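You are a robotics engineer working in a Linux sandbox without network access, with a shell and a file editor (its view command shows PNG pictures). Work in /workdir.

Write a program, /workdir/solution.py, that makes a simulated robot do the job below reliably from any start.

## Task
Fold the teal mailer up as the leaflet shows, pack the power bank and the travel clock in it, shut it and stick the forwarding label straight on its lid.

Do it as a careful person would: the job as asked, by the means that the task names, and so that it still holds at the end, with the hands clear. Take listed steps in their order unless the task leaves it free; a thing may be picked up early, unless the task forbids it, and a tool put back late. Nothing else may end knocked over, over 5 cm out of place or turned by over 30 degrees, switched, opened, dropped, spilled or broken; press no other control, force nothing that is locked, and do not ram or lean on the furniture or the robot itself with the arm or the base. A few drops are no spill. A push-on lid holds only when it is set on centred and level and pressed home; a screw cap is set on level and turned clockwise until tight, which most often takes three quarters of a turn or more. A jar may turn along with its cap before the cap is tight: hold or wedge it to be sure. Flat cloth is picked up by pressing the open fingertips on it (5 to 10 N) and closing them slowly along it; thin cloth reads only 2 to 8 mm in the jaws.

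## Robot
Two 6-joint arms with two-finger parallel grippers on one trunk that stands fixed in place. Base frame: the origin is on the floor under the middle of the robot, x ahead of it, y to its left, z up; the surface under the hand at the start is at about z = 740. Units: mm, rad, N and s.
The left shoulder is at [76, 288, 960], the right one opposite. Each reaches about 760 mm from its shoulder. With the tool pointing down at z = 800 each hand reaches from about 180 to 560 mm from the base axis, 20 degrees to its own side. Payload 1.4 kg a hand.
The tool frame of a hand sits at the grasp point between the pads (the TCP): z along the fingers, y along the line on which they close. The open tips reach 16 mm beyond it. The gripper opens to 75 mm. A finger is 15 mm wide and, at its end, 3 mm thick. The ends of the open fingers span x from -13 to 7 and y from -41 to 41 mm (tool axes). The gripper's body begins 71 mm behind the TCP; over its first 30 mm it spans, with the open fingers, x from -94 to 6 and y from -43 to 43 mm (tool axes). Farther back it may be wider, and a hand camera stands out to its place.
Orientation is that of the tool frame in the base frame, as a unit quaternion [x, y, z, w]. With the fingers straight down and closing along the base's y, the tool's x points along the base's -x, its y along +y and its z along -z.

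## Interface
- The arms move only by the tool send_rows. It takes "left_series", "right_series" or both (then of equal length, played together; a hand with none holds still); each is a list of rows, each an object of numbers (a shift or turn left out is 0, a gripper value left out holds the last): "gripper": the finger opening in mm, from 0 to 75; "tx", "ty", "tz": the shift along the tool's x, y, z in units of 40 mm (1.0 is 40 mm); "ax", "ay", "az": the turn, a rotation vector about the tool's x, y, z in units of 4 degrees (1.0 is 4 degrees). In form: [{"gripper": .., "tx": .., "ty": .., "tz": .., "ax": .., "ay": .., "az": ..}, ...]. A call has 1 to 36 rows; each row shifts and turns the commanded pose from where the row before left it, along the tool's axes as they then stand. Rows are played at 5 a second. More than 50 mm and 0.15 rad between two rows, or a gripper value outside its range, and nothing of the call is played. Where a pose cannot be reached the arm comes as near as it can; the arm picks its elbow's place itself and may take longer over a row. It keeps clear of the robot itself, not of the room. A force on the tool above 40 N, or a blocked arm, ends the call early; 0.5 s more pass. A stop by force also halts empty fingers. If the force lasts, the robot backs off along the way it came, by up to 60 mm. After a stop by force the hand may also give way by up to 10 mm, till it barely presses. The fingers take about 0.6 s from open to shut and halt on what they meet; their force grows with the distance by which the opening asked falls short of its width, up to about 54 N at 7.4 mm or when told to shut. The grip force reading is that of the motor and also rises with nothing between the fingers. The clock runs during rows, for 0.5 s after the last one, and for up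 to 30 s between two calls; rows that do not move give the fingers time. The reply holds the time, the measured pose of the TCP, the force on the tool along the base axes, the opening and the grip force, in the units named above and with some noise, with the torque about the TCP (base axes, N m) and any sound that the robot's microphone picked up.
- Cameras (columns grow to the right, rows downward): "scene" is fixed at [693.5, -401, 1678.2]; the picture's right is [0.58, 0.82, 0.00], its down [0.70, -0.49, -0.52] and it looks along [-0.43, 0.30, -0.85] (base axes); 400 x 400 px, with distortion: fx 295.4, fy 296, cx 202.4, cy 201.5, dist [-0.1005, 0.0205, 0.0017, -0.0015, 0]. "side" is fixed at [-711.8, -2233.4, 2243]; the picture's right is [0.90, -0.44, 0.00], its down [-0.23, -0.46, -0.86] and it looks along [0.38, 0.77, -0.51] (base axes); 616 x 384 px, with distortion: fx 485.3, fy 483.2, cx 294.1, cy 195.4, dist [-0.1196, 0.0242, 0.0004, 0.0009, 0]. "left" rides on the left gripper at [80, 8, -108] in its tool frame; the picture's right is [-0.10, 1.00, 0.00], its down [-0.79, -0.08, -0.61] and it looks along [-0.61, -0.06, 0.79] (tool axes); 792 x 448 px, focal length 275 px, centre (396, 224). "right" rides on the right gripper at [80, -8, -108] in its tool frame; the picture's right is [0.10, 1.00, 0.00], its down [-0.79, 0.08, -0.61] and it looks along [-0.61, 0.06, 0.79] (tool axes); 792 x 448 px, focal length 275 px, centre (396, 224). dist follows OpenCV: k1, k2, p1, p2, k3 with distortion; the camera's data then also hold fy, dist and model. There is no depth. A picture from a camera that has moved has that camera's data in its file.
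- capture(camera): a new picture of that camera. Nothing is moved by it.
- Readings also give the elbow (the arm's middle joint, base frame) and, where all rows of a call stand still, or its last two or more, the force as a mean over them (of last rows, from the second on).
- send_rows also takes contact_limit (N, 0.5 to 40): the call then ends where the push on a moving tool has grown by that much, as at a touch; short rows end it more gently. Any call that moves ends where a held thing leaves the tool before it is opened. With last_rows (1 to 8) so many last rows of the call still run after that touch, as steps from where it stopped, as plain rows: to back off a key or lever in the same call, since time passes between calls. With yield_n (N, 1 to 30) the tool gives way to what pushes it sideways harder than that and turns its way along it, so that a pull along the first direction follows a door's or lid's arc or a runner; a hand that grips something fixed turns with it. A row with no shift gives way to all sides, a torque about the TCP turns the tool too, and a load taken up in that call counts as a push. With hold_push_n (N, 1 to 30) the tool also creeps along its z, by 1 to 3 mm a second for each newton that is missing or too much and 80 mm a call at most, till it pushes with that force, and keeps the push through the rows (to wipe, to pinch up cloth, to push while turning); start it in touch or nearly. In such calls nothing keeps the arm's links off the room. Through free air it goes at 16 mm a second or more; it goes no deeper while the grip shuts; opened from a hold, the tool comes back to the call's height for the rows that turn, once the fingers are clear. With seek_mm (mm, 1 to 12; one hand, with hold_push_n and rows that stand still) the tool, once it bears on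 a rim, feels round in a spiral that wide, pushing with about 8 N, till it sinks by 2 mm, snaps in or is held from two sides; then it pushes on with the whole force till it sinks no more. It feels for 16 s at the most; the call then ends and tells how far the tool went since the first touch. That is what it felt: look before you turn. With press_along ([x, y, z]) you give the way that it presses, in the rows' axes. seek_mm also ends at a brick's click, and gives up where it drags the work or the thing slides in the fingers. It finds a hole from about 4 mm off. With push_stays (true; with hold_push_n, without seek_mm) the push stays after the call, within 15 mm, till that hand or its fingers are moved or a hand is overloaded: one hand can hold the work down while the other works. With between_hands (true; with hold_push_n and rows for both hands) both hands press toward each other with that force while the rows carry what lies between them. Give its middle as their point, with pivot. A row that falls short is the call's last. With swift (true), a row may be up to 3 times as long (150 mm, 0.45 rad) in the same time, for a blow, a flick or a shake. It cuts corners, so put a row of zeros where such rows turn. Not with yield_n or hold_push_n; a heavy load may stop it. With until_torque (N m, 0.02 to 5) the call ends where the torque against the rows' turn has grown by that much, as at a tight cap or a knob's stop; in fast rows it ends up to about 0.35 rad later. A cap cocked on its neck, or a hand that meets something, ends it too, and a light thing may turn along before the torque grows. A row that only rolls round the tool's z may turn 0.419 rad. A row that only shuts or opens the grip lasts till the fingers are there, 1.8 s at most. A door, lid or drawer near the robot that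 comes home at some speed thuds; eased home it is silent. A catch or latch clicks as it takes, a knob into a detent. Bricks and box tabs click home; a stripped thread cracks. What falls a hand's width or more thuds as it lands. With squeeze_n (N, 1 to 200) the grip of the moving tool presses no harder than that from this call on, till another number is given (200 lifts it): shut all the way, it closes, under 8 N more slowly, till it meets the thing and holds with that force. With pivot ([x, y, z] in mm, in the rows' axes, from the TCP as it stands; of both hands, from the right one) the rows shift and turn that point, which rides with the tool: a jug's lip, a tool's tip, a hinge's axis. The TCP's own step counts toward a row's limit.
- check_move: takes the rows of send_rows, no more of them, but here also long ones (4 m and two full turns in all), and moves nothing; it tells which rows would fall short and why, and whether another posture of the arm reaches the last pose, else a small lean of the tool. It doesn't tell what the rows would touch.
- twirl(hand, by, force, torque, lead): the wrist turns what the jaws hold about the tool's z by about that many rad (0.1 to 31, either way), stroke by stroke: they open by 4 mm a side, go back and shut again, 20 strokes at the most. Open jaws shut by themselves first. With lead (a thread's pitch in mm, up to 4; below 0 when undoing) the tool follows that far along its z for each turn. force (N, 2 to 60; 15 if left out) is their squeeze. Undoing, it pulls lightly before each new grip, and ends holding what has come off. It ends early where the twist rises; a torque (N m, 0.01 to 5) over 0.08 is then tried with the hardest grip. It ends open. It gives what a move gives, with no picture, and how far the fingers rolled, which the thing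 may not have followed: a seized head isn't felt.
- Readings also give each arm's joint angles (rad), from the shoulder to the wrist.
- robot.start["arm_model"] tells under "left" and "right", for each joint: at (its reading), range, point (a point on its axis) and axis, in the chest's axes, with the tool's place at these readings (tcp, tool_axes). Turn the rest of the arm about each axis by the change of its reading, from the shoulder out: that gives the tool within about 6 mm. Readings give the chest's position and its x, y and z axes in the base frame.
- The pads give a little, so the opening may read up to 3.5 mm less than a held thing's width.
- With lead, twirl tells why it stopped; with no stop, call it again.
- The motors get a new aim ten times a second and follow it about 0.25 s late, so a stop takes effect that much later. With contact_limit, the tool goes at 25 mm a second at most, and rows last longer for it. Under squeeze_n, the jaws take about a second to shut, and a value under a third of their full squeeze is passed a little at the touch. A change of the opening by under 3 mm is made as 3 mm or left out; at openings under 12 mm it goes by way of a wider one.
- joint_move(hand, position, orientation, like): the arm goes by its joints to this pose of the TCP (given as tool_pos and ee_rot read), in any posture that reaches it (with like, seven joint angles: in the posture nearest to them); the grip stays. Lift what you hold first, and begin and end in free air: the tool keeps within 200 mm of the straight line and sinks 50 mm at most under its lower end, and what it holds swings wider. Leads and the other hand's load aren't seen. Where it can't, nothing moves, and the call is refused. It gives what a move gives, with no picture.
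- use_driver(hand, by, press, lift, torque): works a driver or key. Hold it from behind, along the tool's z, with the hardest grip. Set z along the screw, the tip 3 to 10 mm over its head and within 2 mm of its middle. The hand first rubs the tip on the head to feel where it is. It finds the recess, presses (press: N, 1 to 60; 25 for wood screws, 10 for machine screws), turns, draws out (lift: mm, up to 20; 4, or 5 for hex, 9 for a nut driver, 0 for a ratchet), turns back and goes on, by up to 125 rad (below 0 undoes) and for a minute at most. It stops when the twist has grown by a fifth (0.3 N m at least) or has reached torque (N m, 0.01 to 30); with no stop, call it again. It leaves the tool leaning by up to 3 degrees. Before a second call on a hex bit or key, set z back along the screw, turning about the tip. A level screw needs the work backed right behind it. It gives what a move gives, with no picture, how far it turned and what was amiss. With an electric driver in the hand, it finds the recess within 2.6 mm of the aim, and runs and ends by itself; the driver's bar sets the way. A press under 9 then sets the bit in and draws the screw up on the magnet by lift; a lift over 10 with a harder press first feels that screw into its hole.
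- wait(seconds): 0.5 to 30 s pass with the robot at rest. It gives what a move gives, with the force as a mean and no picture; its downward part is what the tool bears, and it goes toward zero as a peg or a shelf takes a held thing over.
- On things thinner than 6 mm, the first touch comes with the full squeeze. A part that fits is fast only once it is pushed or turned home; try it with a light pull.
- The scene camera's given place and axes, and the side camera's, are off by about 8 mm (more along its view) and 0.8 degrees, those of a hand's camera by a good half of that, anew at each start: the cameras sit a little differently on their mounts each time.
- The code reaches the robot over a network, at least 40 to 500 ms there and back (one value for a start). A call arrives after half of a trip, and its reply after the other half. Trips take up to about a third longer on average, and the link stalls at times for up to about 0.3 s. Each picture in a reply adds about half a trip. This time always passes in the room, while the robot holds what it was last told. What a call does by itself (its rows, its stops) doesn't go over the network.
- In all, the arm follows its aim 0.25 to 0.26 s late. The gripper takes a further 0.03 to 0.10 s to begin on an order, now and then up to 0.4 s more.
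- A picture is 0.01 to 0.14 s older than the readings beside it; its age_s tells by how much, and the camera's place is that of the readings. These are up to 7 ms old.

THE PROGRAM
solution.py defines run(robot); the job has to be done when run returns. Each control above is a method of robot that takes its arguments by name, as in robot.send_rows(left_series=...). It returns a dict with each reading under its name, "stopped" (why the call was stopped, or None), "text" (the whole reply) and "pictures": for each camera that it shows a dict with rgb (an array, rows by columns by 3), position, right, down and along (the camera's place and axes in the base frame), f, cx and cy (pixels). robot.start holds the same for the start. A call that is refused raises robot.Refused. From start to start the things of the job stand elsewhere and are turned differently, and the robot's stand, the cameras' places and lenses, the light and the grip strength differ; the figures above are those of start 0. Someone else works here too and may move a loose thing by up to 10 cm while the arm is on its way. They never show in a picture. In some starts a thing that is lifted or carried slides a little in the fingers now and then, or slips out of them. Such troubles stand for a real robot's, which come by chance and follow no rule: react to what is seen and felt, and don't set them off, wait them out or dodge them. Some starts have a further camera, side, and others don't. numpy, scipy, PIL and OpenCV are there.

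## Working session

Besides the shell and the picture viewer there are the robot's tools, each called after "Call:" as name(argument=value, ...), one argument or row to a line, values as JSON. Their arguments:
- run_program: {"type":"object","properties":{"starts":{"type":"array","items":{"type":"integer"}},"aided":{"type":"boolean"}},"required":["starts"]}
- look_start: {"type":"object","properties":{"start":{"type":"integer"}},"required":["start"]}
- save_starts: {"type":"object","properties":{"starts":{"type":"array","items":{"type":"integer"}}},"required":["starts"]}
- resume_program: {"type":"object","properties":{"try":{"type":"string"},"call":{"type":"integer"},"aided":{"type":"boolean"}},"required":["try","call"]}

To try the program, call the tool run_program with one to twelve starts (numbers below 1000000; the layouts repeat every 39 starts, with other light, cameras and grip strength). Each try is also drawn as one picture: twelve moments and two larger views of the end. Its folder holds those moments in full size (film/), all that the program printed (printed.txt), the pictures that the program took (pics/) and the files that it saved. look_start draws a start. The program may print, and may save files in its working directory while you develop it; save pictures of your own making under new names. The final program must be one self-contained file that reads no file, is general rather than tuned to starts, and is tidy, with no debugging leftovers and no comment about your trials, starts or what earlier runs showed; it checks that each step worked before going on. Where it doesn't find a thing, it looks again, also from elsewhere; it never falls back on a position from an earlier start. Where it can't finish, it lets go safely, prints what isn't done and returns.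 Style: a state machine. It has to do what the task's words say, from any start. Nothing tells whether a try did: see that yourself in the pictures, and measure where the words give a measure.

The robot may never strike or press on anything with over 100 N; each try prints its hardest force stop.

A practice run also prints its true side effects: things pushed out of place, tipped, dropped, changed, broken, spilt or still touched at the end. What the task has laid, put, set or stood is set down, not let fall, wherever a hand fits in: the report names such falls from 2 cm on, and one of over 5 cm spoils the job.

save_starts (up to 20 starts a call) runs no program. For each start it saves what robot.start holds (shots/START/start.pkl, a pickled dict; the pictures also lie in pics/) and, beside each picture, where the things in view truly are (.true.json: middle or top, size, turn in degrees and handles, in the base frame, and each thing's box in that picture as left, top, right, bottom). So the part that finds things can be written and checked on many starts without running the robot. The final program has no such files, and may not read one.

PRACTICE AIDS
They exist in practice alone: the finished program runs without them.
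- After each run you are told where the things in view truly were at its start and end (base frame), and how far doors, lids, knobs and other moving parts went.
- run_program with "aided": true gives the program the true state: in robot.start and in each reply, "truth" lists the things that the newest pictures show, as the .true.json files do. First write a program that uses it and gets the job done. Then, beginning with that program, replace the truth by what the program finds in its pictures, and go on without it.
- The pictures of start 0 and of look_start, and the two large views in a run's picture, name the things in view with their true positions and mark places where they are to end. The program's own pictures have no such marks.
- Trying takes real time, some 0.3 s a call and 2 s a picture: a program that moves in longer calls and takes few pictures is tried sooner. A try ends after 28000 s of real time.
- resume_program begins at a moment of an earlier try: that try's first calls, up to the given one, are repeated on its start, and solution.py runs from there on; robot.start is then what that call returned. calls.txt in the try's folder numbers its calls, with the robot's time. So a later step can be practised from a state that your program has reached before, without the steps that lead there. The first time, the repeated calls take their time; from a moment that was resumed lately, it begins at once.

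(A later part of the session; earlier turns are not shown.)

```bash
cd /workdir && cat src/strokes.py src/repertoire.py
```

```text
# ---------------------------------------------------------------- strokes
#
# Most strokes are laid out in a crease's frame: x out along the unfolded panel, y along the crease, z the way
# it folds. The fingers close across the crease. 'side' is the end of the crease that the camera faces, 'lean'
# tilts the hand toward its camera, 'roll' tilts it the way the panel folds.

def length_of(name):
    return {'outer': WALL, 'front': FRONT_END - FLOOR_Y, 'tuck': TUCK_END - TUCK_Y}.get(name.rstrip('RL'), 50.6)


def side_panels(end):
    return [name + end for name in ('outer', 'top', 'inner', 'front_ear', 'back_ear')]


def across(side, lean, roll):
    return rot_y(-roll) @ pointing(-UP, vectors(0, side, 0)) @ rot_y(-lean)


def fingertip(lean, offset=0.0):
    """The tool point that touches first when the hand leans; offset picks a finger."""
    return vectors(np.clip(0.4 * lean, -4, 4), offset, 16)


def pinch_stroke(name, push=14.0, gap=6.0):
    """One fingertip pins the card behind a crease, the other catches the flap's edge, and the hand rolls it up."""
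    touches = (name, BLANK.names[BLANK.parent[BLANK.index[name]]])

    def build(shape, side, lean, along):
        crease, start = BLANK.crease(name, shape), shape[BLANK.index[name]]
        inside = WIDE - length_of(name) * cos(start) - gap

        def leg(rolls, heights, opening, angles, press=0.0, inward=0.0):
            point = fingertip(lean, -side * np.asarray(opening) / 2)
            poses = crease @ placed(across(side, lean, np.asarray(rolls)), vectors(-inside, along, heights), point)
            return Leg(poses, opening, BLANK.changed(shape, **{name: angles}), fingertip(lean, -side * 28), touches,
                       push * np.asarray(press), -UP - inward * crease[:3, 0])
        return 0.05 * np.abs(lean - 10), {
            'near': leg(-2.4, [55, 9], WIDE, start),
            'press': leg(-2.4, [5, 1, -2, -2, 0, 0, 0], WIDE, start, [0, 0, 0, 0, 0.3, 0.65, 1]),
            'shut': leg(-2.4, [0], WIDE - gap, start, 1, 0.1),
            'roll': leg([10, 20, 30, 40], 0, [58, 49, 48, 48], [27, 35, 46, 56], 1),
            'open': leg([20, 13], 0, [55, WIDE], 23, 1),
            'leave': leg([16, 8], [25, 60], WIDE, 23)}
    return build


def press_stroke(touches, height=0.0, opening=0.0, push=8.0):
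    """The fingertips press down on level card."""
    def build(shape, x, y, facing, lean):
        def leg(heights, press=0.0):
            poses = placed(rot_z(facing) @ across(1, lean, 0), vectors(x, y, height + heights), fingertip(lean))
            return Leg(poses, opening, shape, fingertip(lean), touches, press)
        return 0.04 * np.abs(lean - 10), {
            'near': leg(np.array([50, 12])), 'press': leg(np.array([4, 0, 0, 0]), push * np.array([0, 0.4, 0.8, 1]))}
    return build


def held(name, lean, side, along, depth, angles):
    """The tool's frame, in a crease's frame, with a flap between its fingers."""
    reach = length_of(name) - depth
    return placed(across(side, lean, angles - 90), vectors(reach * cos(angles), along, reach * sin(angles)), fingertip(lean))


def bite_legs(name, shape, side, lean, along, slope, aloft=False):
    """The fingers come down a slope, one under a raised flap and one over it, and shut. Also gives their depth."""
    length, crease, start = length_of(name), BLANK.crease(name, shape), shape[BLANK.index[name]]
    R, point = across(side, lean, slope - 90), fingertip(lean)
    depth = 22.0 if aloft else np.minimum(24, (length * sin(start) - 4.0) / sin(slope))
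    opening = 54.0 if aloft else 36.0
    aside = opening / 2 - (27 if name == 'tuck' else 6 if aloft else np.clip((start - 10) / 4, 2, 16))
    u = length * cos(start) - depth * cos(slope) - aside * sin(slope)
    z = length * sin(start) - depth * sin(slope) + aside * cos(slope)
    way = np.array([60, 34])
    outside = (u + way * cos(slope), z + way * sin(slope)) if start > 30 or aloft else (u + 26, z + np.array([40, 0]))
    return depth, {
        'near': Leg(crease @ placed(R, vectors(outside[0], along, outside[1]), point), opening, shape),
        'in': Leg(crease @ placed(R, vectors(u, along, z), point), opening, shape, touches=(name,)),
        'shut': Leg(crease @ held(name, lean, side, along, depth, slope), 0.0, shape, touches=(name,))}


def wall_stroke(ear, end=156, rest=92, aloft=False, push=16):
    """A hand takes an ear by its faces, and by it folds the ear's wall right over and back upright."""
    wall = ear.split('_')[0]

    def build(shape, side, lean, along, slope, middle, last):
        depth, legs = bite_legs(ear, shape, side, lean, along, slope, aloft)

        def leg(angles, opening=0.0, back=0.0, press=0.0):
            bends = middle + np.where(angles < 90, slope - middle, 1.1 * (middle - last)) * cos(angles)
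            poses = BLANK.crease(ear, BLANK.changed(shape, **{wall: angles})) @ held(ear, lean, side, along, depth, bends)
            part = Leg(backed(poses, back), opening, BLANK.changed(shape, **{wall: angles, ear: bends}),
                       touches=(ear, 'wing' + ear[-1]), press=press)
            part.alone = True
            return part
        start = shape[BLANK.index[wall]]
        for part in legs.values():
            part.raised = 16.0 * (aloft and start < 30)
        legs.update(over=leg(np.linspace(start + 14, end, 10), press=np.linspace(1, 4, 10)),
                    iron=leg(np.full(3, end), press=push * np.array([0.5, 0.8, 1])),
                    back=leg(np.linspace(end - 16, rest, 4), press=np.linspace(5, 1, 4)),
                    leave=leg(np.array([rest, rest]), 36.0, [15, 50]))
        return 0.08 * np.abs(slope - 35) + 0.05 * np.abs(last), legs
    return build


def flap_stroke(name, end=154, push=16):
    """A hand takes a raised flap by its faces, folds it right over and brings it back upright."""
    def build(shape, side, lean, along):
        start = shape[BLANK.index[name]]
        depth, legs = bite_legs(name, shape, side, lean, along, start)

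        def leg(angles, opening=0.0, back=0.0, press=0.0):
            poses = BLANK.crease(name, shape) @ held(name, lean, side, along, depth, angles)
            return Leg(backed(poses, back), opening,
                       BLANK.changed(shape, **{name: angles}), touches=(name,), press=press)
        legs.update(over=leg(np.linspace(start + 24, end, 6), press=np.linspace(1, 4, 6)),
                    iron=leg(np.full(3, end), press=push * np.array([0.5, 0.8, 1])),
                    back=leg(np.linspace(end - 16, 92, 4), press=np.linspace(5, 1, 4)),
                    leave=leg(np.array([90, 90]), 36.0, [15, 50]))
        return 0.05 * np.abs(lean), legs
    return build


def clamp_stroke(name, push, upright=None):
    """A hand takes a standing wall, or a rolled side, by its faces, and bears down on it."""
    layers, touches = (3.4, side_panels(name[-1])) if name.startswith('outer') else (0.0, (name,))

    def build(shape, side, lean, along):
        crease, start = BLANK.crease(name, shape) @ frame(None, (-layers, 0, 0)), shape[BLANK.index[name]]

        def leg(angle, back, opening, press=0.0):
            poses = backed(crease @ held(name, lean, side, along, 24, angle), back)
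            return Leg(poses, opening, BLANK.changed(shape, **{name: angle}), touches=touches, press=press)
        return 0.05 * np.abs(lean - 10), {
            'near': leg(start, [70, 42], 30.0), 'in': leg(start, [0], 30.0), 'press': leg(upright or start, [0], 0.0, push)}
    return build


def poke_stroke(name, end, sink=0.0, radius=40.0, push=2.2, rest=78):
    """The shut fingertips push a flap right over, and let it come back."""
    point = np.array([0, 0, 12.0])

    def build(shape, up, along, lean, twist, first, last):
        crease, start = BLANK.crease(name, shape), shape[BLANK.index[name]]

        def leg(angles, gap, press=0.0, back=0.0):
            slopes = first + (last - first) * np.clip(angles / 130, 0, 1)
            R = across(up, lean, slopes - 90) @ rot_z(twist)
            place = vectors(radius * cos(angles) + gap * sin(angles), along, radius * sin(angles) - gap * cos(angles))
            way = rotate(crease[:3, :3], vectors(-sin(angles), 0, cos(angles))) - sink * np.clip(angles / 45 - 1.5, 0, 1)[:, None] * UP
            poses = backed(crease @ placed(R, place, point), back)
            return Leg(poses, 0.0, BLANK.changed(shape, **{name: angles}), point, (name,), press, way)
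        over, back = np.linspace(start, end, 9), np.linspace(end - 18, rest, 4)
        return 0.05 * np.abs(first + 35) + 0.04 * np.abs(last - 45) + 0.06 * np.abs(lean - 35), {
            'near': leg(np.array([start, start]), np.array([20, 14]), back=[45, 0]),
            'over': leg(over, 6, push * np.clip((over - start) / 25, 0, 1)),
            'back': leg(back, 6, push * (back - rest) / 70),
            'leave': leg(np.array([rest, rest]), 14, back=[5, 55])}
    return build


def roll_stroke(end, first=35.0, moment=160.0):
    """One fingertip rolls a side up and over; the other finger backs the outer wall, and the two shut on it."""
    panels = [name + end for name in ('outer', 'top', 'inner')]

    def build(shape, side, lean, along):
        crease, shape = BLANK.crease(panels[0], shape), BLANK.changed(shape, front=88.0, back=88.0)

        def leg(outer, top, inner, radius, slopes, load=0.0, drag=0.0, back=0.0, opening=None):
            outer, top, inner, radius, slopes = (np.asarray(v, float) for v in (outer, top, inner, radius, slopes))
            shapes, flap = BLANK.changed(shape, **dict(zip(panels, (outer, top, inner)))), outer + top + inner
            u = WALL * cos(outer) + 7 * cos(outer + top) + radius * cos(flap) + 3 * sin(flap)
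            z = WALL * sin(outer) + 7 * sin(outer + top) + radius * sin(flap) - 3 * cos(flap)
            if opening is None:
                opening = np.where(flap > 140, (6 - u) / sin(slopes), np.clip(z - 25, 4, 50))
            point = fingertip(lean, -side * opening / 2)
            poses = crease @ placed(across(side, lean, slopes - 90), vectors(u, along, z), point)
            lever = np.where(top > 25, radius + 7 * (inner < 20), np.hypot(u, z))
            way = vectors(-sin(flap) * (flap < 180), 0, cos(flap)) + drag * vectors(cos(flap), 0, sin(flap))
            return Leg(backed(poses, back), opening, shapes, fingertip(lean), panels,
                       load * moment / lever, rotate(crease[:3, :3], way))
        rise = np.array([12, 24, 38, 52, 66, 80, 90, 90])
        return 0.06 * np.abs(lean - 20), {
            'near': leg([5, 5], 0, 0, 44, first, back=[70, 30]),
            'up': leg(rise, [0, 0, 2, 4, 6, 7, 8, 30], [0, 0, 2, 4, 6, 6, 6, 8], [44, 44, 44, 42, 40, 38, 36, 34],
                      first + (58 - first) * np.clip(rise / 45 - 1, 0, 1), load=1),
            'over': leg(90, [50, 70, 88, 90], [10, 12, 16, 32], 33, [58, 62, 68, 74], load=1),
            'down': leg(90, 90, [48, 62, 74], [36, 40, 44], [82, 90, 90], load=1, drag=1),
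            'shut': leg(90, 90, [88], 48, 90),
            'leave': leg([90, 90], 90, 88, 48, 90, back=[0, 75], opening=30.0)}
    return build


def nudge_stroke(end, radius=125.0, upright=104.0):
    """The shut fingertips push the back wall upright, from behind a wing."""
    point, s = np.array([0, 0, 12.0]), 1 if end == 'R' else -1

    def build(shape, lean, slope, twist):
        crease, start = BLANK.crease('back', shape), shape[BLANK.index['back']]

        def leg(angles, gap, back=0.0):
            angles = np.asarray(angles, float)
            place = vectors(radius * cos(angles) + gap * sin(angles), -s * 108, radius * sin(angles) - gap * cos(angles))
            poses = crease @ placed(across(-s, lean, slope - 90) @ rot_z(twist), place, point)
            return Leg(backed(poses, back), 0.0, BLANK.changed(shape, back=angles),
                       point, ('wing' + end,))
        return 0.05 * np.abs(slope - 50), {
            'near': leg([start, start], 20, [50, 0]), 'push': leg(np.linspace(start, upright, 4), 6),
            'leave': leg([84, 84], 20, [0, 50])}
    return build


def seat_stroke(end, push=20.0):
    """The fingertips press across a rolled side's ridge, so that its tabs go home."""
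    def build(shape, facing, tilt, along):
        R = rot_x(tilt) @ rot_z(facing) @ across(1, 0, 0)

        def leg(heights, press=0.0):
            poses = placed(R, vectors(SIGN[end] * (FLOOR_X - 5), along, heights), TIP_END)
            return Leg(poses, 0.0, shape, TIP_END, side_panels(end), press)
        return 0.05 * np.abs(tilt) + 0.05 * np.abs(along), {
            'near': leg(np.array([115, 74])), 'press': leg(np.array([63, 63, 63, 63]), push * np.array([0, 0.3, 0.7, 1]))}
    return build


def thing_stroke(pose, half, slack=20.0):
    """A hand takes a flat thing across its width, or sets it down; the pose is that of its underside."""
    def build(shape, facing, lean, tilt, skew, along):
        R = rot_z(skew) @ rot_y(tilt) @ across(facing, lean, 0)
        opening = np.minimum(2 * half[0] + slack + 0.8 * np.abs(skew), WIDE)
        grip = pose @ placed(R, vectors(0, along - 4 * facing * sin(lean), 3 + (half[0] + 6) * np.abs(sin(tilt))), fingertip(lean))

        def leg(heights, opening):
            return Leg(frame(None, np.reshape(heights, (-1, 1)) * UP) @ grip, opening, shape, fingertip(lean))
        return 0.05 * np.abs(lean - 25) + 0.6 * np.abs(tilt) + 0.3 * np.abs(skew) + 0.1 * np.abs(along), {
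            'near': leg([85, 30], opening), 'in': leg([0], opening)}
    return build


def tuck_stroke(end=110.0):
    """A hand takes the tuck flap by its faces and folds it forward while the lid leans back."""
    def build(shape, side, lean, along, slope, back):
        depth, legs = bite_legs('tuck', shape, side, lean, along, slope, aloft=True)

        def leg(lids, tucks, opening=0.0, away=0.0, press=0.0):
            both = BLANK.changed(shape, lid=lids, tuck=tucks)
            poses = BLANK.crease('tuck', both) @ held('tuck', lean, side, along, depth, tucks)
            return Leg(backed(poses, away), opening, both, touches=('tuck',), press=press)
        t = np.linspace(0.25, 1, 4)
        legs.update(over=leg(-back * t, slope + (end - slope) * t, press=5),
                    back=leg(-back * (1 - t), end * (1 - 0.45 * t), press=4 * (1 - t)),
                    leave=leg(0 * back, np.full(2, 0.55 * end), 36.0, [15, 50]))
        return 0.05 * np.abs(lean) + 0.2 * back, legs
    return build


def curl_stroke(name, radius=36.0, push=4.0, rest=90):
    """One fingertip rolls a flap over; the other gets behind the panel that bears it, and the two shut on both."""
    touches = (name, 'lid', 'tuck')

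    def build(shape, side, lean, along, first, last):
        crease, start = BLANK.crease(name, shape), shape[BLANK.index[name]]

        def leg(angles, gap, press=0.0, back=0.0):
            angles = np.asarray(angles, float)
            slopes = first + (last - first) * np.clip(angles / 130, 0, 1)
            reach, give = np.interp(angles, [20, 80], [radius + 4, radius]), np.interp(angles, [0, 25, 80, 115], [0, 10, 10, 0])
            u, z = reach * cos(angles) + gap * sin(angles), reach * sin(angles) - gap * cos(angles) + give * (gap < 10)
            opening = np.interp(angles, [95, 140, 180], [radius + 22, radius * sin(140) + 6, 0]) + 4 * (angles > 165)
            poses = crease @ placed(across(side, lean, slopes - 90), vectors(u, along, z), fingertip(lean, -side * opening / 2))
            way = rotate(crease[:3, :3], vectors(-sin(angles), 0, cos(angles) * (angles < 90)))
            return Leg(backed(poses, back), opening, BLANK.changed(shape, **{name: angles}),
                       fingertip(lean), touches, press, way)
        over, back = np.linspace(start, 145, 8), np.linspace(150, rest, 4)
        return 0.05 * np.abs(first + 20) + 0.2 * np.abs(last) + 0.04 * np.abs(np.abs(lean) - 30), {
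            'near': leg([start, start], np.array([20, 14]), back=[45, 0]),
            'over': leg(over, 3, push * np.clip((over - start) / 25, 0, 1)),
            'shut': leg([160, 172], 2),
            'back': leg(back, 3, push * (back - rest) / 70),
            'leave': leg([rest, rest], 14, back=[5, 55])}
    return build


def close_stroke(bend=112.0, radius=37.0, behind=50.0):
    """One finger bends the tuck in and the other lowers the lid, till the tuck is behind the front wall; then it presses."""
    chord = radius * cos(bend) + CARD / 2 * sin(bend) + behind, radius * sin(bend) + CARD / 2 * (1 - cos(bend))
    span, pitch = np.hypot(*chord), np.degrees(np.arctan2(*chord))

    def build(shape, side, lean, along):
        def leg(lids, tucks, pitches, opening, place, finger, inward=0.0, down=0.0, back=0.0):
            lids, tucks = np.broadcast_arrays(np.asarray(lids, float), np.asarray(tucks, float))
            both, opening = BLANK.changed(shape, lid=lids, tuck=tucks), np.asarray(opening, float)
            R, crease = across(side, lean, -90 - np.asarray(pitches)), BLANK.crease('tuck', both)
            poses = crease @ placed(R, vectors(place[0], along, place[1]), fingertip(lean, finger * side * opening / 2))
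            way = rotate(crease[..., :3, :3], vectors(-np.asarray(inward), 0, down))
            return Leg(backed(poses, back), opening, both, fingertip(lean), ('lid', 'tuck'), 1.0, way)

        def on_tuck(lids, tucks, gap=CARD / 2, **rest):
            tucks = np.asarray(tucks, float)
            place = radius * cos(tucks) + gap * sin(tucks), radius * sin(tucks) - gap * cos(tucks)
            opening = span + 0.45 * (bend - np.maximum(tucks, 92))
            return leg(lids, tucks, np.interp(tucks, [45, 100], [0, pitch]), opening, place, -1, **rest)

        def on_lid(lids, pitches, opening, **rest):
            return leg(lids, 90.0, pitches, opening, (-behind, -CARD / 2), 1, **rest)
        lid, tuck = shape[BLANK.index['lid']], shape[BLANK.index['tuck']]
        return 0.05 * np.abs(lean) + 0.05 * np.abs(along), {
            'near': on_tuck(lid, [tuck, tuck], np.array([14, 10]), back=[50, 0]),
            'over': on_tuck(lid + np.linspace(0, 12, 5), np.linspace(tuck, 96, 5), inward=[0, 1.5, 3.5, 5, 5], down=[0, 0.5, 0.5, 0, -0.5]),
            'shut': on_tuck(lid + 14, [(96 + bend) / 2, bend], inward=4.5),
            'swing': on_tuck(np.linspace(lid + 14, 50, 4)[1:], np.full(3, bend), inward=[4, 3.5, 3], down=1.2),
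            'lower': on_tuck([56, 63, 69], np.full(3, bend), inward=3, down=1.2),
            'press': on_lid([71, 74, 82, 92, 92], [58, 72, 80, 80, 80], [span, span + 6, 72, 72, 72], inward=[1.5, 0, 0, 0, 0], down=[3, 3.5, 4, 5, 8]),
            'leave': on_lid([90, 90], 80, 72, back=[12, 70])}
    return build


LABEL = np.array([35.0, 50.0])
CORNER, OVERHANG = (15.0, 44.0), 24.0
LID_TOP, FEEDER_TOP = WALL + CARD / 2, TABLE_Z + 75


def label_grip(side, lean, slope, place):
    return placed(across(side, lean, slope - 90), place, fingertip(lean))


def peel_stroke(edge):
    """A hand takes the label by an overhanging corner and peels it off; edge is that edge's frame, x pointing off it."""
    def build(shape, side, lean, slope):
        def leg(slopes, out, up, opening, pull=0.0):
            poses = edge @ label_grip(side, lean, slopes, vectors(out, -side * CORNER[1], up))
            return Leg(poses, opening, shape, fingertip(lean), press=pull, way=edge[:3, :3] @ vectors(cos(70), 0, sin(70)))
        way, slopes = np.array([70, 32]), np.maximum(slope, [40, 55, 55])
        strip = OVERHANG - CORNER[0]
        return 0.3 * (slope - 20) + 0.1 * np.abs(lean), {
            'near': leg(slope, way * cos(slope) - CORNER[0], way * sin(slope), 44.0),
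            'in': leg(slope, np.array([-CORNER[0]]), 0, 44.0),
            'peel': leg(slopes, strip * cos(slopes) - OVERHANG, strip * sin(slopes), 0.0, np.array([3, 5, 6])),
            'lift': leg(55, np.array([-14, -10, -4, 5]), np.array([25, 50, 80, 115]), 0.0, np.array([5, 4, 2, 0]))}
    return build


def lay_stroke(place):
    """A hand lays the label on the lid, far edge first, and draws its finger out from under it."""
    free = 2 * LABEL[0] - CORNER[0]

    def build(shape, facing, side, lean, slope):
        far = frame(rot_z(facing), place) @ frame(None, (-LABEL[0], 0, 0))

        def leg(out, up, opening):
            poses = far @ label_grip(side, lean, slope, vectors(out, -side * CORNER[1], up))
            return Leg(poses, opening, shape, fingertip(lean), BLANK.names)
        down = slope * np.array([1, 0.7, 0.4, 0])
        return 0.3 * (slope - 20), {
            'near': leg(free * cos(slope), free * sin(slope) + np.array([45, 14]), 0.0),
            'down': leg(free * cos(down), np.maximum(free * sin(down), 4), 0.0),
            'out': leg(free + np.array([2, 20, 45, 60]), np.array([7, 7, 12, 45]), 10.0)}
    return build


# ---------------------------------------------------------------- the folds: strokes, holds and stations

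class Fold:
    """Strokes for one piece of work, holds for the other hand, stations (hand, x, y, yaw), and the room that will do."""

    def __init__(self, works, holds, *stations, ample=9.0):
        self.works, self.holds, self.stations, self.ample = works, holds, stations, ample


def station(end, x, y, yaw):
    """A station for the right hand at the R end, or its mirror image for the left hand at the L end."""
    return ('right', x, y, yaw) if end == 'R' else ('left', x, -y, -180 - yaw)


BOTH, ROUND = (1, -1), range(0, 360, 30)
FLAT = ['floor'] + [name + end for name in ('outer', 'top', 'inner') for end in SIGN]
FIRST_EAR, BACK_EAR, FLAT_PLACE = 'front_earL', 'back_earR', (400, -40, -119)
UPRIGHT = 88.5

DRAGS = [Family(press_stroke(BLANK.names, push=6.0), x=[x], y=[y], facing=ROUND, lean=(5, 20))
         for x, y in ((-180, 0), (-120, 0), (-45, 0), (45, 0), (120, 0), (180, 0), (0, -20), (-40, 90), (40, 90), (-45, 175), (45, 175), (0, 245))]
FLAP_HOLD = [Family(press_stroke(FLAT, opening=50.0, push=10.0), x=(80, 120), y=[0], facing=ROUND, lean=(10, 25))]
FRONT_CLAMP = [Family(clamp_stroke('front', 7.0, UPRIGHT), side=BOTH, lean=(0, 15, 30, 42), along=(-40, -22, 22, 40))]
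SIDE_CLAMP = {end: [Family(clamp_stroke('outer' + end, 9.0), side=BOTH, lean=(15, 30, 45, 55), along=(-20, 0, 20))] for end in SIGN}
TRAY_CLAMP = FRONT_CLAMP + SIDE_CLAMP['R'] + SIDE_CLAMP['L']

RAISE_EAR = Fold([Family(pinch_stroke(FIRST_EAR), side=BOTH, lean=(0, 10, 20), along=[78])], [], ('left', *FLAT_PLACE))
RAISE_FRONT = Fold([Family(wall_stroke(FIRST_EAR, 92, 52), side=[1], lean=[40], along=[98], slope=[45], middle=[0], last=[0])],
                   FLAP_HOLD, ('left', *FLAT_PLACE))
FOLD_FRONT = Fold([Family(flap_stroke('front'), side=[1], lean=(20, 30, 40, 50), along=(-50, -25, 25, 50))], [], ('right', *FLAT_PLACE), ample=7)
FOLD_BACK = Fold([Family(wall_stroke(BACK_EAR, aloft=True), side=[-1], lean=(-32, -26, -20), along=[100], slope=[50], middle=[0],
                         last=[-25])], FRONT_CLAMP, ('right', 430, 10, -123), ample=4.5)
FOLD_EAR, ROLL, NUDGE, SEAT, CURL = {}, {}, {}, {}, {}
for END, S in SIGN.items():
    FOLD_EAR['front_ear' + END] = Fold(
        [Family(poke_stroke('front_ear' + END, 156), up=BOTH, along=[-90 * S], lean=(20, 32, 45, 58), twist=ROUND,
                first=(-35, -20, -5), last=(15, 30, 45))], FRONT_CLAMP, station(END, 420, 20, -106))
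    FOLD_EAR['back_ear' + END] = Fold(
        [Family(poke_stroke('back_ear' + END, 160, sink=0.5), up=[S], along=(76 * S, 82 * S), lean=(35, 45, 55), twist=ROUND,
                first=(-20, -5, 10), last=(15, 30))], FRONT_CLAMP, station(END, 420, 20, -122), ample=5)
    ROLL[END] = Fold([Family(roll_stroke(END), side=BOTH, lean=(10, 20, 30), along=(-15, 0, 15))], FRONT_CLAMP, station(END, 420, 20, -90))
    NUDGE[END] = [Family(nudge_stroke(END), lean=(20, 35, 50, 60), slope=(50, 65, 80, 90), twist=ROUND)]
    SEAT[END] = [Family(seat_stroke(END), facing=(90, 270), tilt=(-15, 0, 15), along=(-10, 0, 10))]
    CURL[END] = Fold([Family(curl_stroke('wing' + END), side=BOTH, lean=(-50, -35, -20, 0, 20, 35, 50), along=[165 * S],
                             first=(-35, -20, 0), last=(0, 12))], SIDE_CLAMP['L' if END == 'R' else 'R'], station(END, 430, 0, -130), ample=4.5)
BEND_TUCK = Fold([Family(tuck_stroke(), side=BOTH, lean=range(-45, 46, 15), along=(-25, 0, 25), slope=(3, 15, 30), back=(10, 20, 30, 40))],
                 TRAY_CLAMP, station('L', 430, 10, -133), station('R', 430, 10, -133))
SHUT = Fold([Family(close_stroke(), side=BOTH, lean=range(-30, 31, 15), along=(-25, 0, 25))], [], station('R', 420, -30, -130),
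            station('L', 420, -30, -130))
PRESS_LID = Fold([Family(press_stroke(BLANK.names, WALL, 40.0, 12.0), x=[0], y=[-38], facing=ROUND, lean=(0, 15, 30))], [],
                 station('R', 420, -30, -130), station('L', 420, -30, -130))

SLOT, PACKING_PLACE = 28.5, ('right', 420, 20, -92)
LEVEL_GRIP = dict(facing=BOTH, tilt=(0, 5, -5), skew=(0, 10, -10), along=[0])
ANY_GRIP = dict(facing=BOTH, lean=(25, 35, 45), tilt=(0, 5, -5, 10, -10), skew=(0, 10, -10, 18, -18), along=(0, 15, -15))
PARKING = np.array(list(itertools.product(range(290, 531, 40), range(-520, -279, 30), [TABLE_Z])))

LABEL_PLACE = np.array([15.0, 2.0, LID_TOP])
LABEL_GRIP = dict(side=BOTH, lean=(0, 15, -15, 30, -30), slope=(20, 30))
DABS = [[Family(press_stroke(BLANK.names, WALL), x=[LABEL_PLACE[0] + x], y=[LABEL_PLACE[1] + y], facing=ROUND, lean=(0, 15, 30, 45))]
        for x, y in ((0, 0), (-40, -25), (40, -25), (40, 25), (-40, 25))]
```

```bash
cd /workdir && cat src/plan.py src/sight.py
```

```text
# ---------------------------------------------------------------- choosing strokes, places and routes

class Leg:
    """Part of a stroke: tool poses in the box frame, with the opening, push and mailer's shape at each.

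    The mailer may be raised off the table for it, and the hand may be alone, the other having let go.
    """

    def __init__(self, poses, opening, shape, point=TIP_END, touches=(), press=0.0, way=-UP):
        self.poses, self.point = poses, np.reshape(point, (-1, 3))[0]
        count = poses.shape[:-2]
        self.openings, self.shape = np.broadcast_to(opening, count), shape
        self.touches = np.isin(BLANK.names, touches)
        self.forces = np.broadcast_to(press, count)[..., None] * way
        self.raised, self.alone = 0.0, False


class Family:
    """A kind of stroke: a function that gives its cost and named legs, and the values to try for its arguments."""

    def __init__(self, build, **values):
        self.build, self.names = build, list(values)
        self.rows = np.array(list(itertools.product(*values.values())), float)

    def outline(self, shape):
        """The cost of each member, and the first and last poses of its legs."""
        cost, legs = self.build(shape, **{name: self.rows[:, [i]] for i, name in enumerate(self.names)})
        poses = [np.broadcast_to(leg.poses[..., [0, -1], :, :], (len(self.rows), 2, 4, 4)) for leg in legs.values()]
        return np.broadcast_to(cost, (len(self.rows), 1))[:, 0], np.concatenate(poses, 1)


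class Stroke:
    """One member of a family, for one hand."""

    def __init__(self, family, row, hand, shape):
        self.family, self.row, self.hand = family, row, hand
        self.values = dict(zip(family.names, family.rows[row, :, None]))
        self.margin, self.balls = 0.0, None
        self.reshape(shape)

    def reshape(self, shape):
        cost, self.legs = self.family.build(shape, **self.values)
        self.cost = float(np.sum(cost))

    def shift(self, motion):
        for leg in self.legs.values():
            leg.poses = motion @ leg.poses

    def kept(self, *names):
        """Some of its values, for a stroke that goes on with the same grip."""
        return {name: self.values[name] for name in names}

    def same(self, other):
        return other is not None and (self.family, self.row, self.hand) == (other.family, other.row, other.hand)

    @property
    def shapes(self):
        return np.concatenate([np.broadcast_to(leg.shape, (len(leg.poses), BLANK.count)) for leg in self.legs.values()])

    @property
    def shared(self):
        """The poses at which the other hand is still there."""
        return np.concatenate([[not leg.alone] * len(leg.poses) for leg in self.legs.values()])

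    def gap_to(self, balls):
        return min(map(np.min, map(Bulk.between, balls, self.balls[:, self.shared])))

    @property
    def score(self):
        return min(self.margin, Planner.AMPLE) - self.cost


def rim_at(places, shapes):
    """Points along the mailer's edges in all of some shapes, for each of some places."""
    rim = apply(BLANK.frames(shapes)[..., BLANK.owner[::4], :, :], BLANK.edge[::4]).reshape(-1, 3)
    boxes = box_at(places)
    return rim @ np.swapaxes(boxes[..., :3, :3], -1, -2) + boxes[..., None, :3, 3]


def thread(ends, nodes, gaps, length, berth):
    """Corners of the shortest way between two ends, by way of some nodes, that keeps a berth where the ends allow."""
    end_gaps = gaps(ends)

    def clear(points):
        allowed = np.min([gap + 0.2 * length(points, end) for gap, end in zip(end_gaps, ends)], 0)
        return gaps(points) > np.minimum(berth, allowed) - 3
    if clear(np.linspace(*ends, int(length(*ends) / 14) + 3)).all():
        return ends
    nodes = np.r_[ends, nodes[clear(nodes)]]
    costs, checked = length(nodes[:, None], nodes) + 40, set()
    for _ in range(400):
        before = csgraph.dijkstra(csr_matrix(costs), indices=1, return_predecessors=True)[1]
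        if before[0] < 0:
            break
        way = [0]
        while way[-1] != 1:
            way.append(before[way[-1]])
        for a, b in zip(way, way[1:]):
            if (a, b) not in checked and not clear(np.linspace(nodes[a], nodes[b], int(costs[a, b] / 14))).all():
                costs[a, b] = costs[b, a] = 0
                break
            checked.add((a, b))
        else:
            return nodes[way]
    return None


class Planner:
    """Knows what is in the way, and finds strokes, places and routes that keep clear of it."""
    AMPLE, BERTH, APART = 14.0, 28.0, 14.0
    SHIFTS = np.array(list(itertools.product(range(-90, 61, 30), range(-175, 141, 35), range(-36, 37, 12))), float)

    def __init__(self, arms, belief):
        self.arms, self.belief = arms, belief
        self.blocks, self.ignored, self.ground = {}, set(), None
        self.random = np.random.default_rng(0)

    @contextmanager
    def ignoring(self, names):
        before, self.ignored = self.ignored, self.ignored | set(names)
        try:
            yield
        finally:
            self.ignored = before

    def thing_gaps(self, points):
        gaps = self.ground.gaps(points) if self.ground else np.full(points.shape[:-1], np.inf)
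        return np.min([gaps] + [block.gaps(points) for name, block in self.blocks.items() if name not in self.ignored], 0)

    def free_gaps(self, balls, panels):
        """The least gap from an arm's balls to the table, the mailer and other things."""
        gaps = np.min([balls[..., 2] - TABLE_Z, BLANK.gaps(panels, balls).min(-2), self.thing_gaps(balls)], 0)
        return (gaps - Bulk.RADII).min(-1)

    def work_gaps(self, balls, card=np.inf):
        """Like free gaps, ball by ball, for a hand at work: the fingers' places are known best and need least room."""
        near = np.minimum(card, self.thing_gaps(balls) - Bulk.RADII)
        return np.minimum((near + 2) * Bulk.CARE, balls[..., 2] - TABLE_Z - Bulk.RADII + Bulk.AT_WORK)

    @staticmethod
    def body_gap(commanded):
        """The room left before the robot would refuse a command as too near its own stand."""
        return (STAND.gaps(commanded) - Bulk.RADII)[..., :Bulk.LOWER].min(-1) - 12

    def clearance(self, places, shapes):
        """The room that the mailer has at each of some places, in any of some shapes."""
        points = rim_at(places, shapes)
        gaps = np.minimum(self.thing_gaps(points), np.maximum(points[..., 0] - 110, 0) + STAND.gaps(points) / 4)
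        return np.minimum(gaps.min(-1), self.ground.support(places) - 45)

    def rate(self, stroke, box):
        """The least room that a stroke has, to things (mm) or to the joints' limits (degrees)."""
        arm, margins, swept = self.arms[stroke.hand], [], []
        for leg in stroke.legs.values():
            base, forces = frame(None, leg.raised * UP) @ box, rotate(box[:3, :3], leg.forces)
            q, spare = arm.model.solve(base @ leg.poses, exact=False)
            urged = q + arm.model.strain(q, forces, leg.point)
            balls, commanded = (Bulk.centres(links, leg.openings) for links in (arm.model.links(q), arm.chain.forward(urged)))
            card = BLANK.gaps(base @ BLANK.frames(leg.shape), balls) - Bulk.RADII
            card[:, leg.touches, :Bulk.FINGERS] = np.inf
            margins += [spare.min(), arm.model.spare(urged).min() + 4, self.work_gaps(balls, card.min(1)).min(),
                        self.body_gap(commanded).min(), 50 - np.degrees(np.abs(np.diff(q, axis=0)).max(initial=0)),
                        self.ground.support(balls[forces[:, 2] < -6, :Bulk.FINGERS:Bulk.FINGERS // 2]).min(initial=99)]
            swept.append([balls, commanded])
        stroke.margin, stroke.balls = min(margins), np.concatenate(swept, 1)
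        return stroke

    def strokes(self, families, box, shape, hands=HANDS, count=1, limit=80):
        """The best strokes of some families, the best first."""
        promising = []
        for family in families:
            cost, poses = family.outline(shape)
            for hand in hands:
                spare = self.arms[hand].model.solve(box @ poses, exact=False)[1].min(1)
                bound = np.minimum(spare, self.AMPLE) - cost
                promising += [(bound[row], family, row, hand) for row in np.flatnonzero(spare > 0)]
        promising.sort(key=lambda entry: -entry[0])
        found = []
        for bound, family, row, hand in promising[:limit]:
            if len(found) >= count and found[count - 1].score >= bound:
                break
            stroke = self.rate(Stroke(family, row, hand, shape), box)
            if stroke.margin > 0:
                found = sorted(found + [stroke], key=lambda s: -s.score)
        return found[:count]

    def best(self, families, hand):
        """The best stroke for a hand, where the mailer and the other hand are now."""
        found = self.strokes(families, self.belief.box(), self.belief.shape, [hand], count=24)
        for stroke in found:
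            stroke.margin = min(stroke.margin, stroke.gap_to(self.arms[OTHER[hand]].balls) - self.APART / 2)
        return max((stroke for stroke in found if stroke.margin > 0), key=lambda stroke: stroke.score, default=None)

    def pair(self, works, holds, box, shape, hand, kept=None):
        """The best stroke for a hand, with a hold for the other if any are named. Gives score, margin, stroke and hold."""
        best = -np.inf, 0, None, None
        workers = self.strokes(works, box, shape, [hand], count=6 if holds else 1)
        if not workers or not holds:
            return (workers[0].score, workers[0].margin, workers[0], None) if workers else best
        panels = box @ BLANK.frames(workers[0].shapes[workers[0].shared])
        for hold in self.strokes(holds, box, shape, [OTHER[hand]], count=30):
            pressed = hold.balls[:, -1]
            card = (BLANK.gaps(panels, pressed[0]) - Bulk.RADII + 2) * Bulk.CARE
            card[:, hold.legs['press'].touches, :Bulk.FINGERS] = np.inf
            for work in workers:
                margin = min(work.margin, hold.margin, card.min(), self.AMPLE)
                cost = work.cost + hold.cost - 3 * hold.same(kept)
                if margin > 0 and margin - cost > best[0]:
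                    margin = min(margin, work.gap_to(pressed) - self.APART)
                    if margin > 0 and margin - cost > best[0]:
                        best = margin - cost, margin, work, hold
        return best

    def station(self, fold, kept=None):
        """A place for the mailer, at or near one of a fold's stations, with a stroke and a hold for it."""
        here, shape, options = self.belief.place, self.belief.shape, []
        for hand, *nominal in fold.stations:
            shifts = np.r_[[[*(here[:2] - nominal[:2]), wrap(here[2] - nominal[2])]], self.SHIFTS]
            costs = np.linalg.norm(shifts / (30, 40, 10), axis=1) + (abs(shifts[0, 2]) / 60 + 1.5) * (np.arange(len(shifts)) > 0)
            roomy = self.clearance(nominal + shifts, shape) > 12
            options += [(cost, hand, place) for cost, place in zip(costs[roomy], (nominal + shifts)[roomy]) if cost < 8]
        best, tried = (-np.inf, 0), 0
        for cost, hand, place in sorted(options, key=lambda option: option[0])[:150]:
            score, margin, work, hold = self.pair(fold.works, fold.holds, box_at(place), shape, hand, kept)
            if work and score - cost > best[0] and self.clearance(place, work.shapes) > 8:
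                best = score - cost, margin, place, work, hold
            tried += best[1] > 0
            if best[1] >= fold.ample - 0.5 * tried and tried > 0:
                break
        if not tried:
            raise Setback('there is no place with room for the next fold')
        return best[2:]

    def passage(self, goal):
        """Places by way of which the mailer can slide to a goal."""
        start, shape = self.belief.place, self.belief.shape
        short = wrap(goal[2] - start[2])

        def length(a, b):
            return np.linalg.norm((a - b) * (1, 1, 3.5), axis=-1)
        for twist in (short, short - 360 * np.sign(short)):
            ends = np.array([start, (*goal[:2], start[2] + twist)])
            nodes = self.random.uniform((320, -170, ends[:, 2].min() - 10), (490, 170, ends[:, 2].max() + 10), (250, 3))
            corners = thread(ends, nodes, lambda places: self.clearance(places, shape), length, 15)
            if corners is not None:
                return np.concatenate([np.linspace(a, b, int(length(a, b) / 20) + 2)[1:] for a, b in zip(corners, corners[1:])])
        raise Setback('the mailer has no free way')

    def reach(self, hold, places):
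        """Along how many of some places a hold can take the mailer, with what margin, and the arm's balls on the way."""
        model, leg = self.arms[hold.hand].model, hold.legs['press']
        q, spare = model.solve(box_at(places) @ leg.poses[-1], exact=False)
        balls = Bulk.centres(model.links(q), leg.openings[-1])
        margins = np.min([spare, self.work_gaps(balls).min(-1), self.body_gap(balls)], 0)
        count = np.argmax(np.r_[margins < 2, True])
        return count, margins[:count].min(initial=min(hold.margin, self.AMPLE)), balls

    def handle(self, families, places, wanted):
        """The hold that takes the mailer farthest along some places, and how many of them; wanted ones come first."""
        best = -np.inf, None, 0
        for hold in self.strokes(families, self.belief.box(), self.belief.shape, count=60, limit=200):
            count, margin, _ = self.reach(hold, places)
            if count >= min(3, len(places)):
                score = 2 * count + 30 * (count == len(places)) + margin - hold.cost + 12 * sum(map(hold.same, wanted))
                best = max(best, (score, hold, count), key=lambda entry: entry[0])
        if best[1] is None:
            raise Setback('no hand can shift the mailer')
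        return best[1:]

    def draggers(self, families, places, most=95.0):
        """Two fingertip holds, well apart, that take the flat mailer farthest along some places, and how many of them."""
        box, options = self.belief.box(), {hand: [] for hand in HANDS}
        for family, hand in itertools.product(families, HANDS):
            for hold in self.strokes([family], box, self.belief.shape, [hand], count=4, limit=8):
                leg = hold.legs['press']
                track = apply(np.r_[[box], box_at(places)], apply(leg.poses[-1], leg.point))
                way = np.cumsum(np.linalg.norm(np.diff(track, axis=0), axis=1))
                count, margin, balls = self.reach(hold, places[(way < most) & (self.ground.support(track[1:]) > 15)])
                options[hand].append((count, margin - hold.cost, track[0], balls, hold))
        pairs = [(3 * min(a[0], b[0]) + min(a[1], b[1]) + 0.1 * min(np.linalg.norm(a[2] - b[2]), 260), a, b)
                 for a, b in itertools.product(*options.values()) if min(a[0], b[0]) and np.linalg.norm(a[2] - b[2]) > 170]
        for _, a, b in sorted(pairs, key=lambda pair: -pair[0])[:150]:
            count = min(a[0], b[0])
            if a[4].gap_to(b[4].balls[:, -1]) > 30 and min(Bulk.between(a[3][i], b[3][i]).min() for i in (count // 2, count - 1)) > 30:
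                return (a[4], b[4]), count
        raise Setback('the hands cannot drag the mailer')

    def route(self, hand, goal, opening, load=None):
        """Joint angles by way of which the hand gets to a frame, clear of everything; load is points of what it holds."""
        arm, others = self.arms[hand], self.arms[OTHER[hand]].balls
        panels = self.belief.box() @ BLANK.frames(self.belief.shape)

        def gaps(q):
            links = arm.model.links(q)
            balls, commanded = Bulk.centres(links, opening), Bulk.centres(arm.chain.forward(q), opening)
            arms = np.minimum(Bulk.between(balls, others[0]), Bulk.between(commanded, others[1])).min(-1)
            least = [self.free_gaps(balls, panels), arms, self.body_gap(commanded) + 12]
            if load is not None:
                points = apply(links[0][:, None], load)
                least += [BLANK.gaps(panels, points).min((1, 2)), self.thing_gaps(points).min(1), points[..., 2].min(1) - TABLE_Z]
            return np.min(least, 0)

        def length(a, b):
            return np.linalg.norm((a - b) * (400, 400, 330, 230, 180, 110), axis=-1)
        ends = np.array([arm.q, arm.joint_path(goal)])
        backed = [frame(None, up * UP) @ T @ frame(None, -back * UP) for T in (arm.tool, goal)
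                  for back, up in ((40, 0), (90, 0), (0, 40), (0, 90), (60, 60), (30, 150))]
        backed, spare = arm.model.solve(np.array(backed), exact=False)
        for spread in (1, 1.6):
            about = ends[0] + self.random.uniform(-0.2, 1.2, (90, 1)) * (ends[1] - ends[0])
            about += spread * self.random.normal((0, -0.25, 0, -0.1, 0, 0), (0.3, 0.3, 0.25, 0.4, 0.3, 0.4), (90, 6))
            nodes = np.r_[backed[spare > 0], np.clip(about, *(arm.chain.limits + (0.15, -0.15)).T)]
            corners = thread(ends, nodes, gaps, length, self.BERTH / spread)
            if corners is not None:
                return self.paced(corners, length)
        raise Setback(f'the {hand} hand has no free way')

    @staticmethod
    def paced(corners, length):
        """Rows along straight lines of joint angles, slow at the corners."""
        rows = []
        for a, b in zip(corners, corners[1:]):
            t = np.linspace(0, 1, int(length(a, b) / 32) + 3)[1:, None]
            rows.append(a + (b - a) * (t - 0.7 * np.sin(2 * np.pi * t) / (2 * np.pi)))
        return np.concatenate(rows)

    def views(self, hand, target, steepness=(30, 85), distance=(160, 290), count=24):
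        """Some tool frames from which a hand's camera has a target in its clear half, each with its planned shot."""
        arm, other, draw = self.arms[hand], self.arms[OTHER[hand]].balls[0], self.random.uniform
        ahead = rotate(rot_z(draw(0, 360, 700)) @ rot_y(draw(*steepness, 700)), X)
        axes = pointing(ahead, self.random.normal(size=(700, 3))) @ rot_x(draw(-24, -8, 700)) @ rot_y(draw(-25, 25, 700))
        tools = frame(axes, target - draw(*distance, (700, 1)) * ahead) @ inverse(arm.model.mount)
        q, spare = arm.model.solve(tools, exact=False)
        tools, q = tools[spare > 8][:5 * count], q[spare > 8][:5 * count]
        balls = Bulk.centres(arm.model.links(q), WIDE)
        gaps = [self.free_gaps(balls, self.belief.box() @ BLANK.frames(self.belief.shape)),
                Bulk.between(balls, other).min(-1) - 15, self.body_gap(balls)]
        return [(tools[i], Shot(arm, q[i], [balls[i], other])) for i in np.flatnonzero(np.min(gaps, 0) > 25)[:count]]


# ---------------------------------------------------------------- finding things

def cover(shots, shape, guesses):
    """The place (x, y, yaw) at which the mailer best covers the card in some pictures, sought from guesses."""
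    outlines = [apply(panel, np.c_[outline, np.zeros(len(outline))])
                for panel, outline in zip(BLANK.frames(shape), BLANK.outlines)]
    corners, ends = np.concatenate(outlines), np.cumsum([len(outline) for outline in outlines])[:-1]
    evidence = []
    for shot in shots:
        colours = Colours(shot.image[::4, ::4])
        pixels = 4 * np.moveaxis(np.indices(colours.card.shape)[::-1], 0, -1)
        plain = ~colours.dark & ~shot.hidden(600 * shot.lens.rays(pixels))
        evidence.append(np.where(colours.card, 1.0, -1.0 * plain))

    def misfit(place):
        world, total = apply(box_at(place), corners), 0.0
        for shot, signs in zip(shots, evidence):
            mask = np.zeros(signs.shape, np.uint8)
            for polygon in np.split(np.clip(4 * shot.pixels(world), -2e4, 2e4).astype(np.int32), ends):
                cv2.fillPoly(mask, [polygon], 1, shift=4)
            total -= signs[mask > 0].sum()
        return total
    simplex = np.r_[np.zeros((1, 3)), np.diag([30, 30, 12])]
    fits = [minimize(misfit, guess, method='Nelder-Mead', options=dict(initial_simplex=guess + simplex, maxfev=70))
            for guess in sorted(guesses, key=misfit)[:5]]
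    return min(fits, key=lambda fit: fit.fun).x


class Thing:
    """A flat thing with rounded corners, known by its colour and size. Its pose is that of its underside."""
    WAYS = np.array(arc(0, 0, 1, 0, 345, 24))

    def __init__(self, name, size, colour, rounding):
        self.name, self.half, self.colour, self.pose = name, np.array(size) / 2, colour, None
        outline, bevel = np.sign(self.WAYS + 1e-9) * (self.half[:2] - rounding) + rounding * self.WAYS, rounding / 2
        self.rings = np.array([vectors(*(outline - inset * self.WAYS).T, z)
                               for inset, z in ((bevel, size[2]), (0, size[2] - bevel), (0, bevel))])

    @property
    def block(self):
        return Block(self.pose @ frame(None, self.half * UP), self.half)

    def points_in(self, tool):
        """Points of its outline in a tool's frame."""
        return apply(inverse(tool) @ self.pose, self.rings[::2, ::2].reshape(-1, 3))

    def put(self, pose):
        """Give it a new pose, turned by half a turn if that is nearer to the last one."""
        self.pose = pose @ frame(rot_z(180 * (self.pose is not None and self.pose[:3, 0] @ pose[:3, 0] < 0)))

    def cells_inside(self, shot, box, shape):
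        """The cells of the mailer's floor over which a picture shows its colour."""
        cells = np.array(list(itertools.product(range(-72, 73, 4), range(-48, 49, 4), [2 * self.half[2]])))
        seen = apply(inverse(shot.camera) @ box, cells)
        plain = BLANK.cast(BLANK.frames(shape), (inverse(box) @ shot.camera)[:3, 3], cells).min(0) > 1
        own = getattr(Colours(sample(shot.image, shot.lens.project(seen)[None])), self.colour)[0]
        return cells[plain & own & shot.lens.shows(seen) & ~shot.hidden(seen)]

    def find(self, shot, z, around):
        """Seek it at a height, with some kind of colour around it. Gives its doubt (mm) and pose for each match."""
        colours, matches = Colours(shot.image), []
        own = getattr(colours, self.colour)
        near = cv2.dilate(own.astype(np.uint8), np.ones((15, 15))) > 0
        mask = cv2.morphologyEx((own | colours.white & near).astype(np.uint8), cv2.MORPH_CLOSE, np.ones((5, 5)))
        for contour in cv2.findContours(mask, cv2.RETR_EXTERNAL, cv2.CHAIN_APPROX_NONE)[0]:
            contour = contour[:, 0]
            middle, size, _ = cv2.minAreaRect(shot.on_level(contour, z + 2 * self.half[2])[:, :2].astype(np.float32))
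            middle = np.array([*middle, z])
            if len(contour) < 40 or not 0.3 < np.prod(size) / np.prod(2 * self.half[:2]) < 3.5:
                continue
            extents = contour @ self.WAYS.T
            beyond = contour[extents.argmax(0)] + 4 * self.WAYS
            depth, steepness = apply(inverse(shot.camera), middle)[2], unit(shot.camera[:3, 3] - middle)[2]
            points = depth * shot.lens.rays(beyond)
            plain = shot.lens.shows(points, 1) & ~shot.hidden(points)
            columns, rows = beyond[plain].astype(int).T
            if steepness > 0.35 and plain.sum() >= 14 and getattr(colours, around)[rows, columns].mean() > 0.25:
                scale = depth / shot.lens.focal[0]
                miss, pose = self.match(shot, middle, extents.max(0) + 0.5, plain, scale)
                if miss < 1.5 + 0.8 * scale:
                    matches.append(((miss + scale + 0.15 * (~plain).sum()) / steepness ** 2, pose))
        return matches

    def match(self, shot, middle, extents, plain, scale):
        """Fit its outline to a patch's extents. Its sides may or may not be part of the patch."""
        def pose(place):
            return frame(rot_z(place[2]), (place[0], place[1], middle[2]))

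        def misses(place):
            reach = (shot.pixels(apply(pose(place), self.rings)) @ self.WAYS.T).max(1)
            top, whole = reach[:2].max(0), reach.max(0)
            return scale * (np.clip(extents, top, whole) - extents + 0.1 * (whole - extents))[plain]
        fit = min((least_squares(misses, (*middle[:2], yaw), loss='soft_l1', max_nfev=20) for yaw in (0, 60, 120)),
                  key=lambda fit: fit.cost)
        return np.sqrt(np.mean(fit.fun ** 2)), pose(fit.x)


class Ground:
    """Where the table is bare. Its near and right edges are open; whatever else bounds it is taken to be tall."""
    CELL, CORNER = 6.0, np.array([60.0, -780.0])

    def __init__(self, shots, panels, blocks):
        cells = np.moveaxis(np.indices((150, 260)), 0, -1) * self.CELL + self.CORNER
        points = vectors(cells[..., 0], cells[..., 1], TABLE_Z)
        bare = np.zeros(cells.shape[:2], bool)
        for shot in shots:
            seen = apply(inverse(shot.camera), points)
            bare |= shot.lens.shows(seen) & Colours(sample(shot.image, shot.lens.project(seen))).table & ~shot.hidden(seen)
        bare = ndimage.binary_opening(bare, iterations=2)
        covered = (BLANK.gaps(panels, points.reshape(-1, 3)).min(0) < 15).reshape(bare.shape)
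        for block in blocks:
            covered |= block.gaps(points) < 45
        near = int(np.percentile(bare[:, 50:210].argmax(0), 25))
        right = int(np.median(bare[near + 10:near + 60].argmax(1)))
        self.near, self.right = self.CORNER + self.CELL * np.array([near, right])
        free = ndimage.binary_closing(bare | covered, iterations=3)
        free[:near + 8], free[:, :right + 10] = free[near + 8], free[:, [right + 10]]
        self.room = self.CELL * ndimage.distance_transform_edt(ndimage.binary_fill_holes(free))

    def gaps(self, points):
        cell = np.clip(np.round((points[..., :2] - self.CORNER) / self.CELL), 0, np.subtract(self.room.shape, 1)).astype(int)
        return self.room[cell[..., 0], cell[..., 1]] - self.CELL

    def support(self, points):
        """How far points are from the table's open edges."""
        return np.minimum(points[..., 0] - self.near, points[..., 1] - self.right)
```

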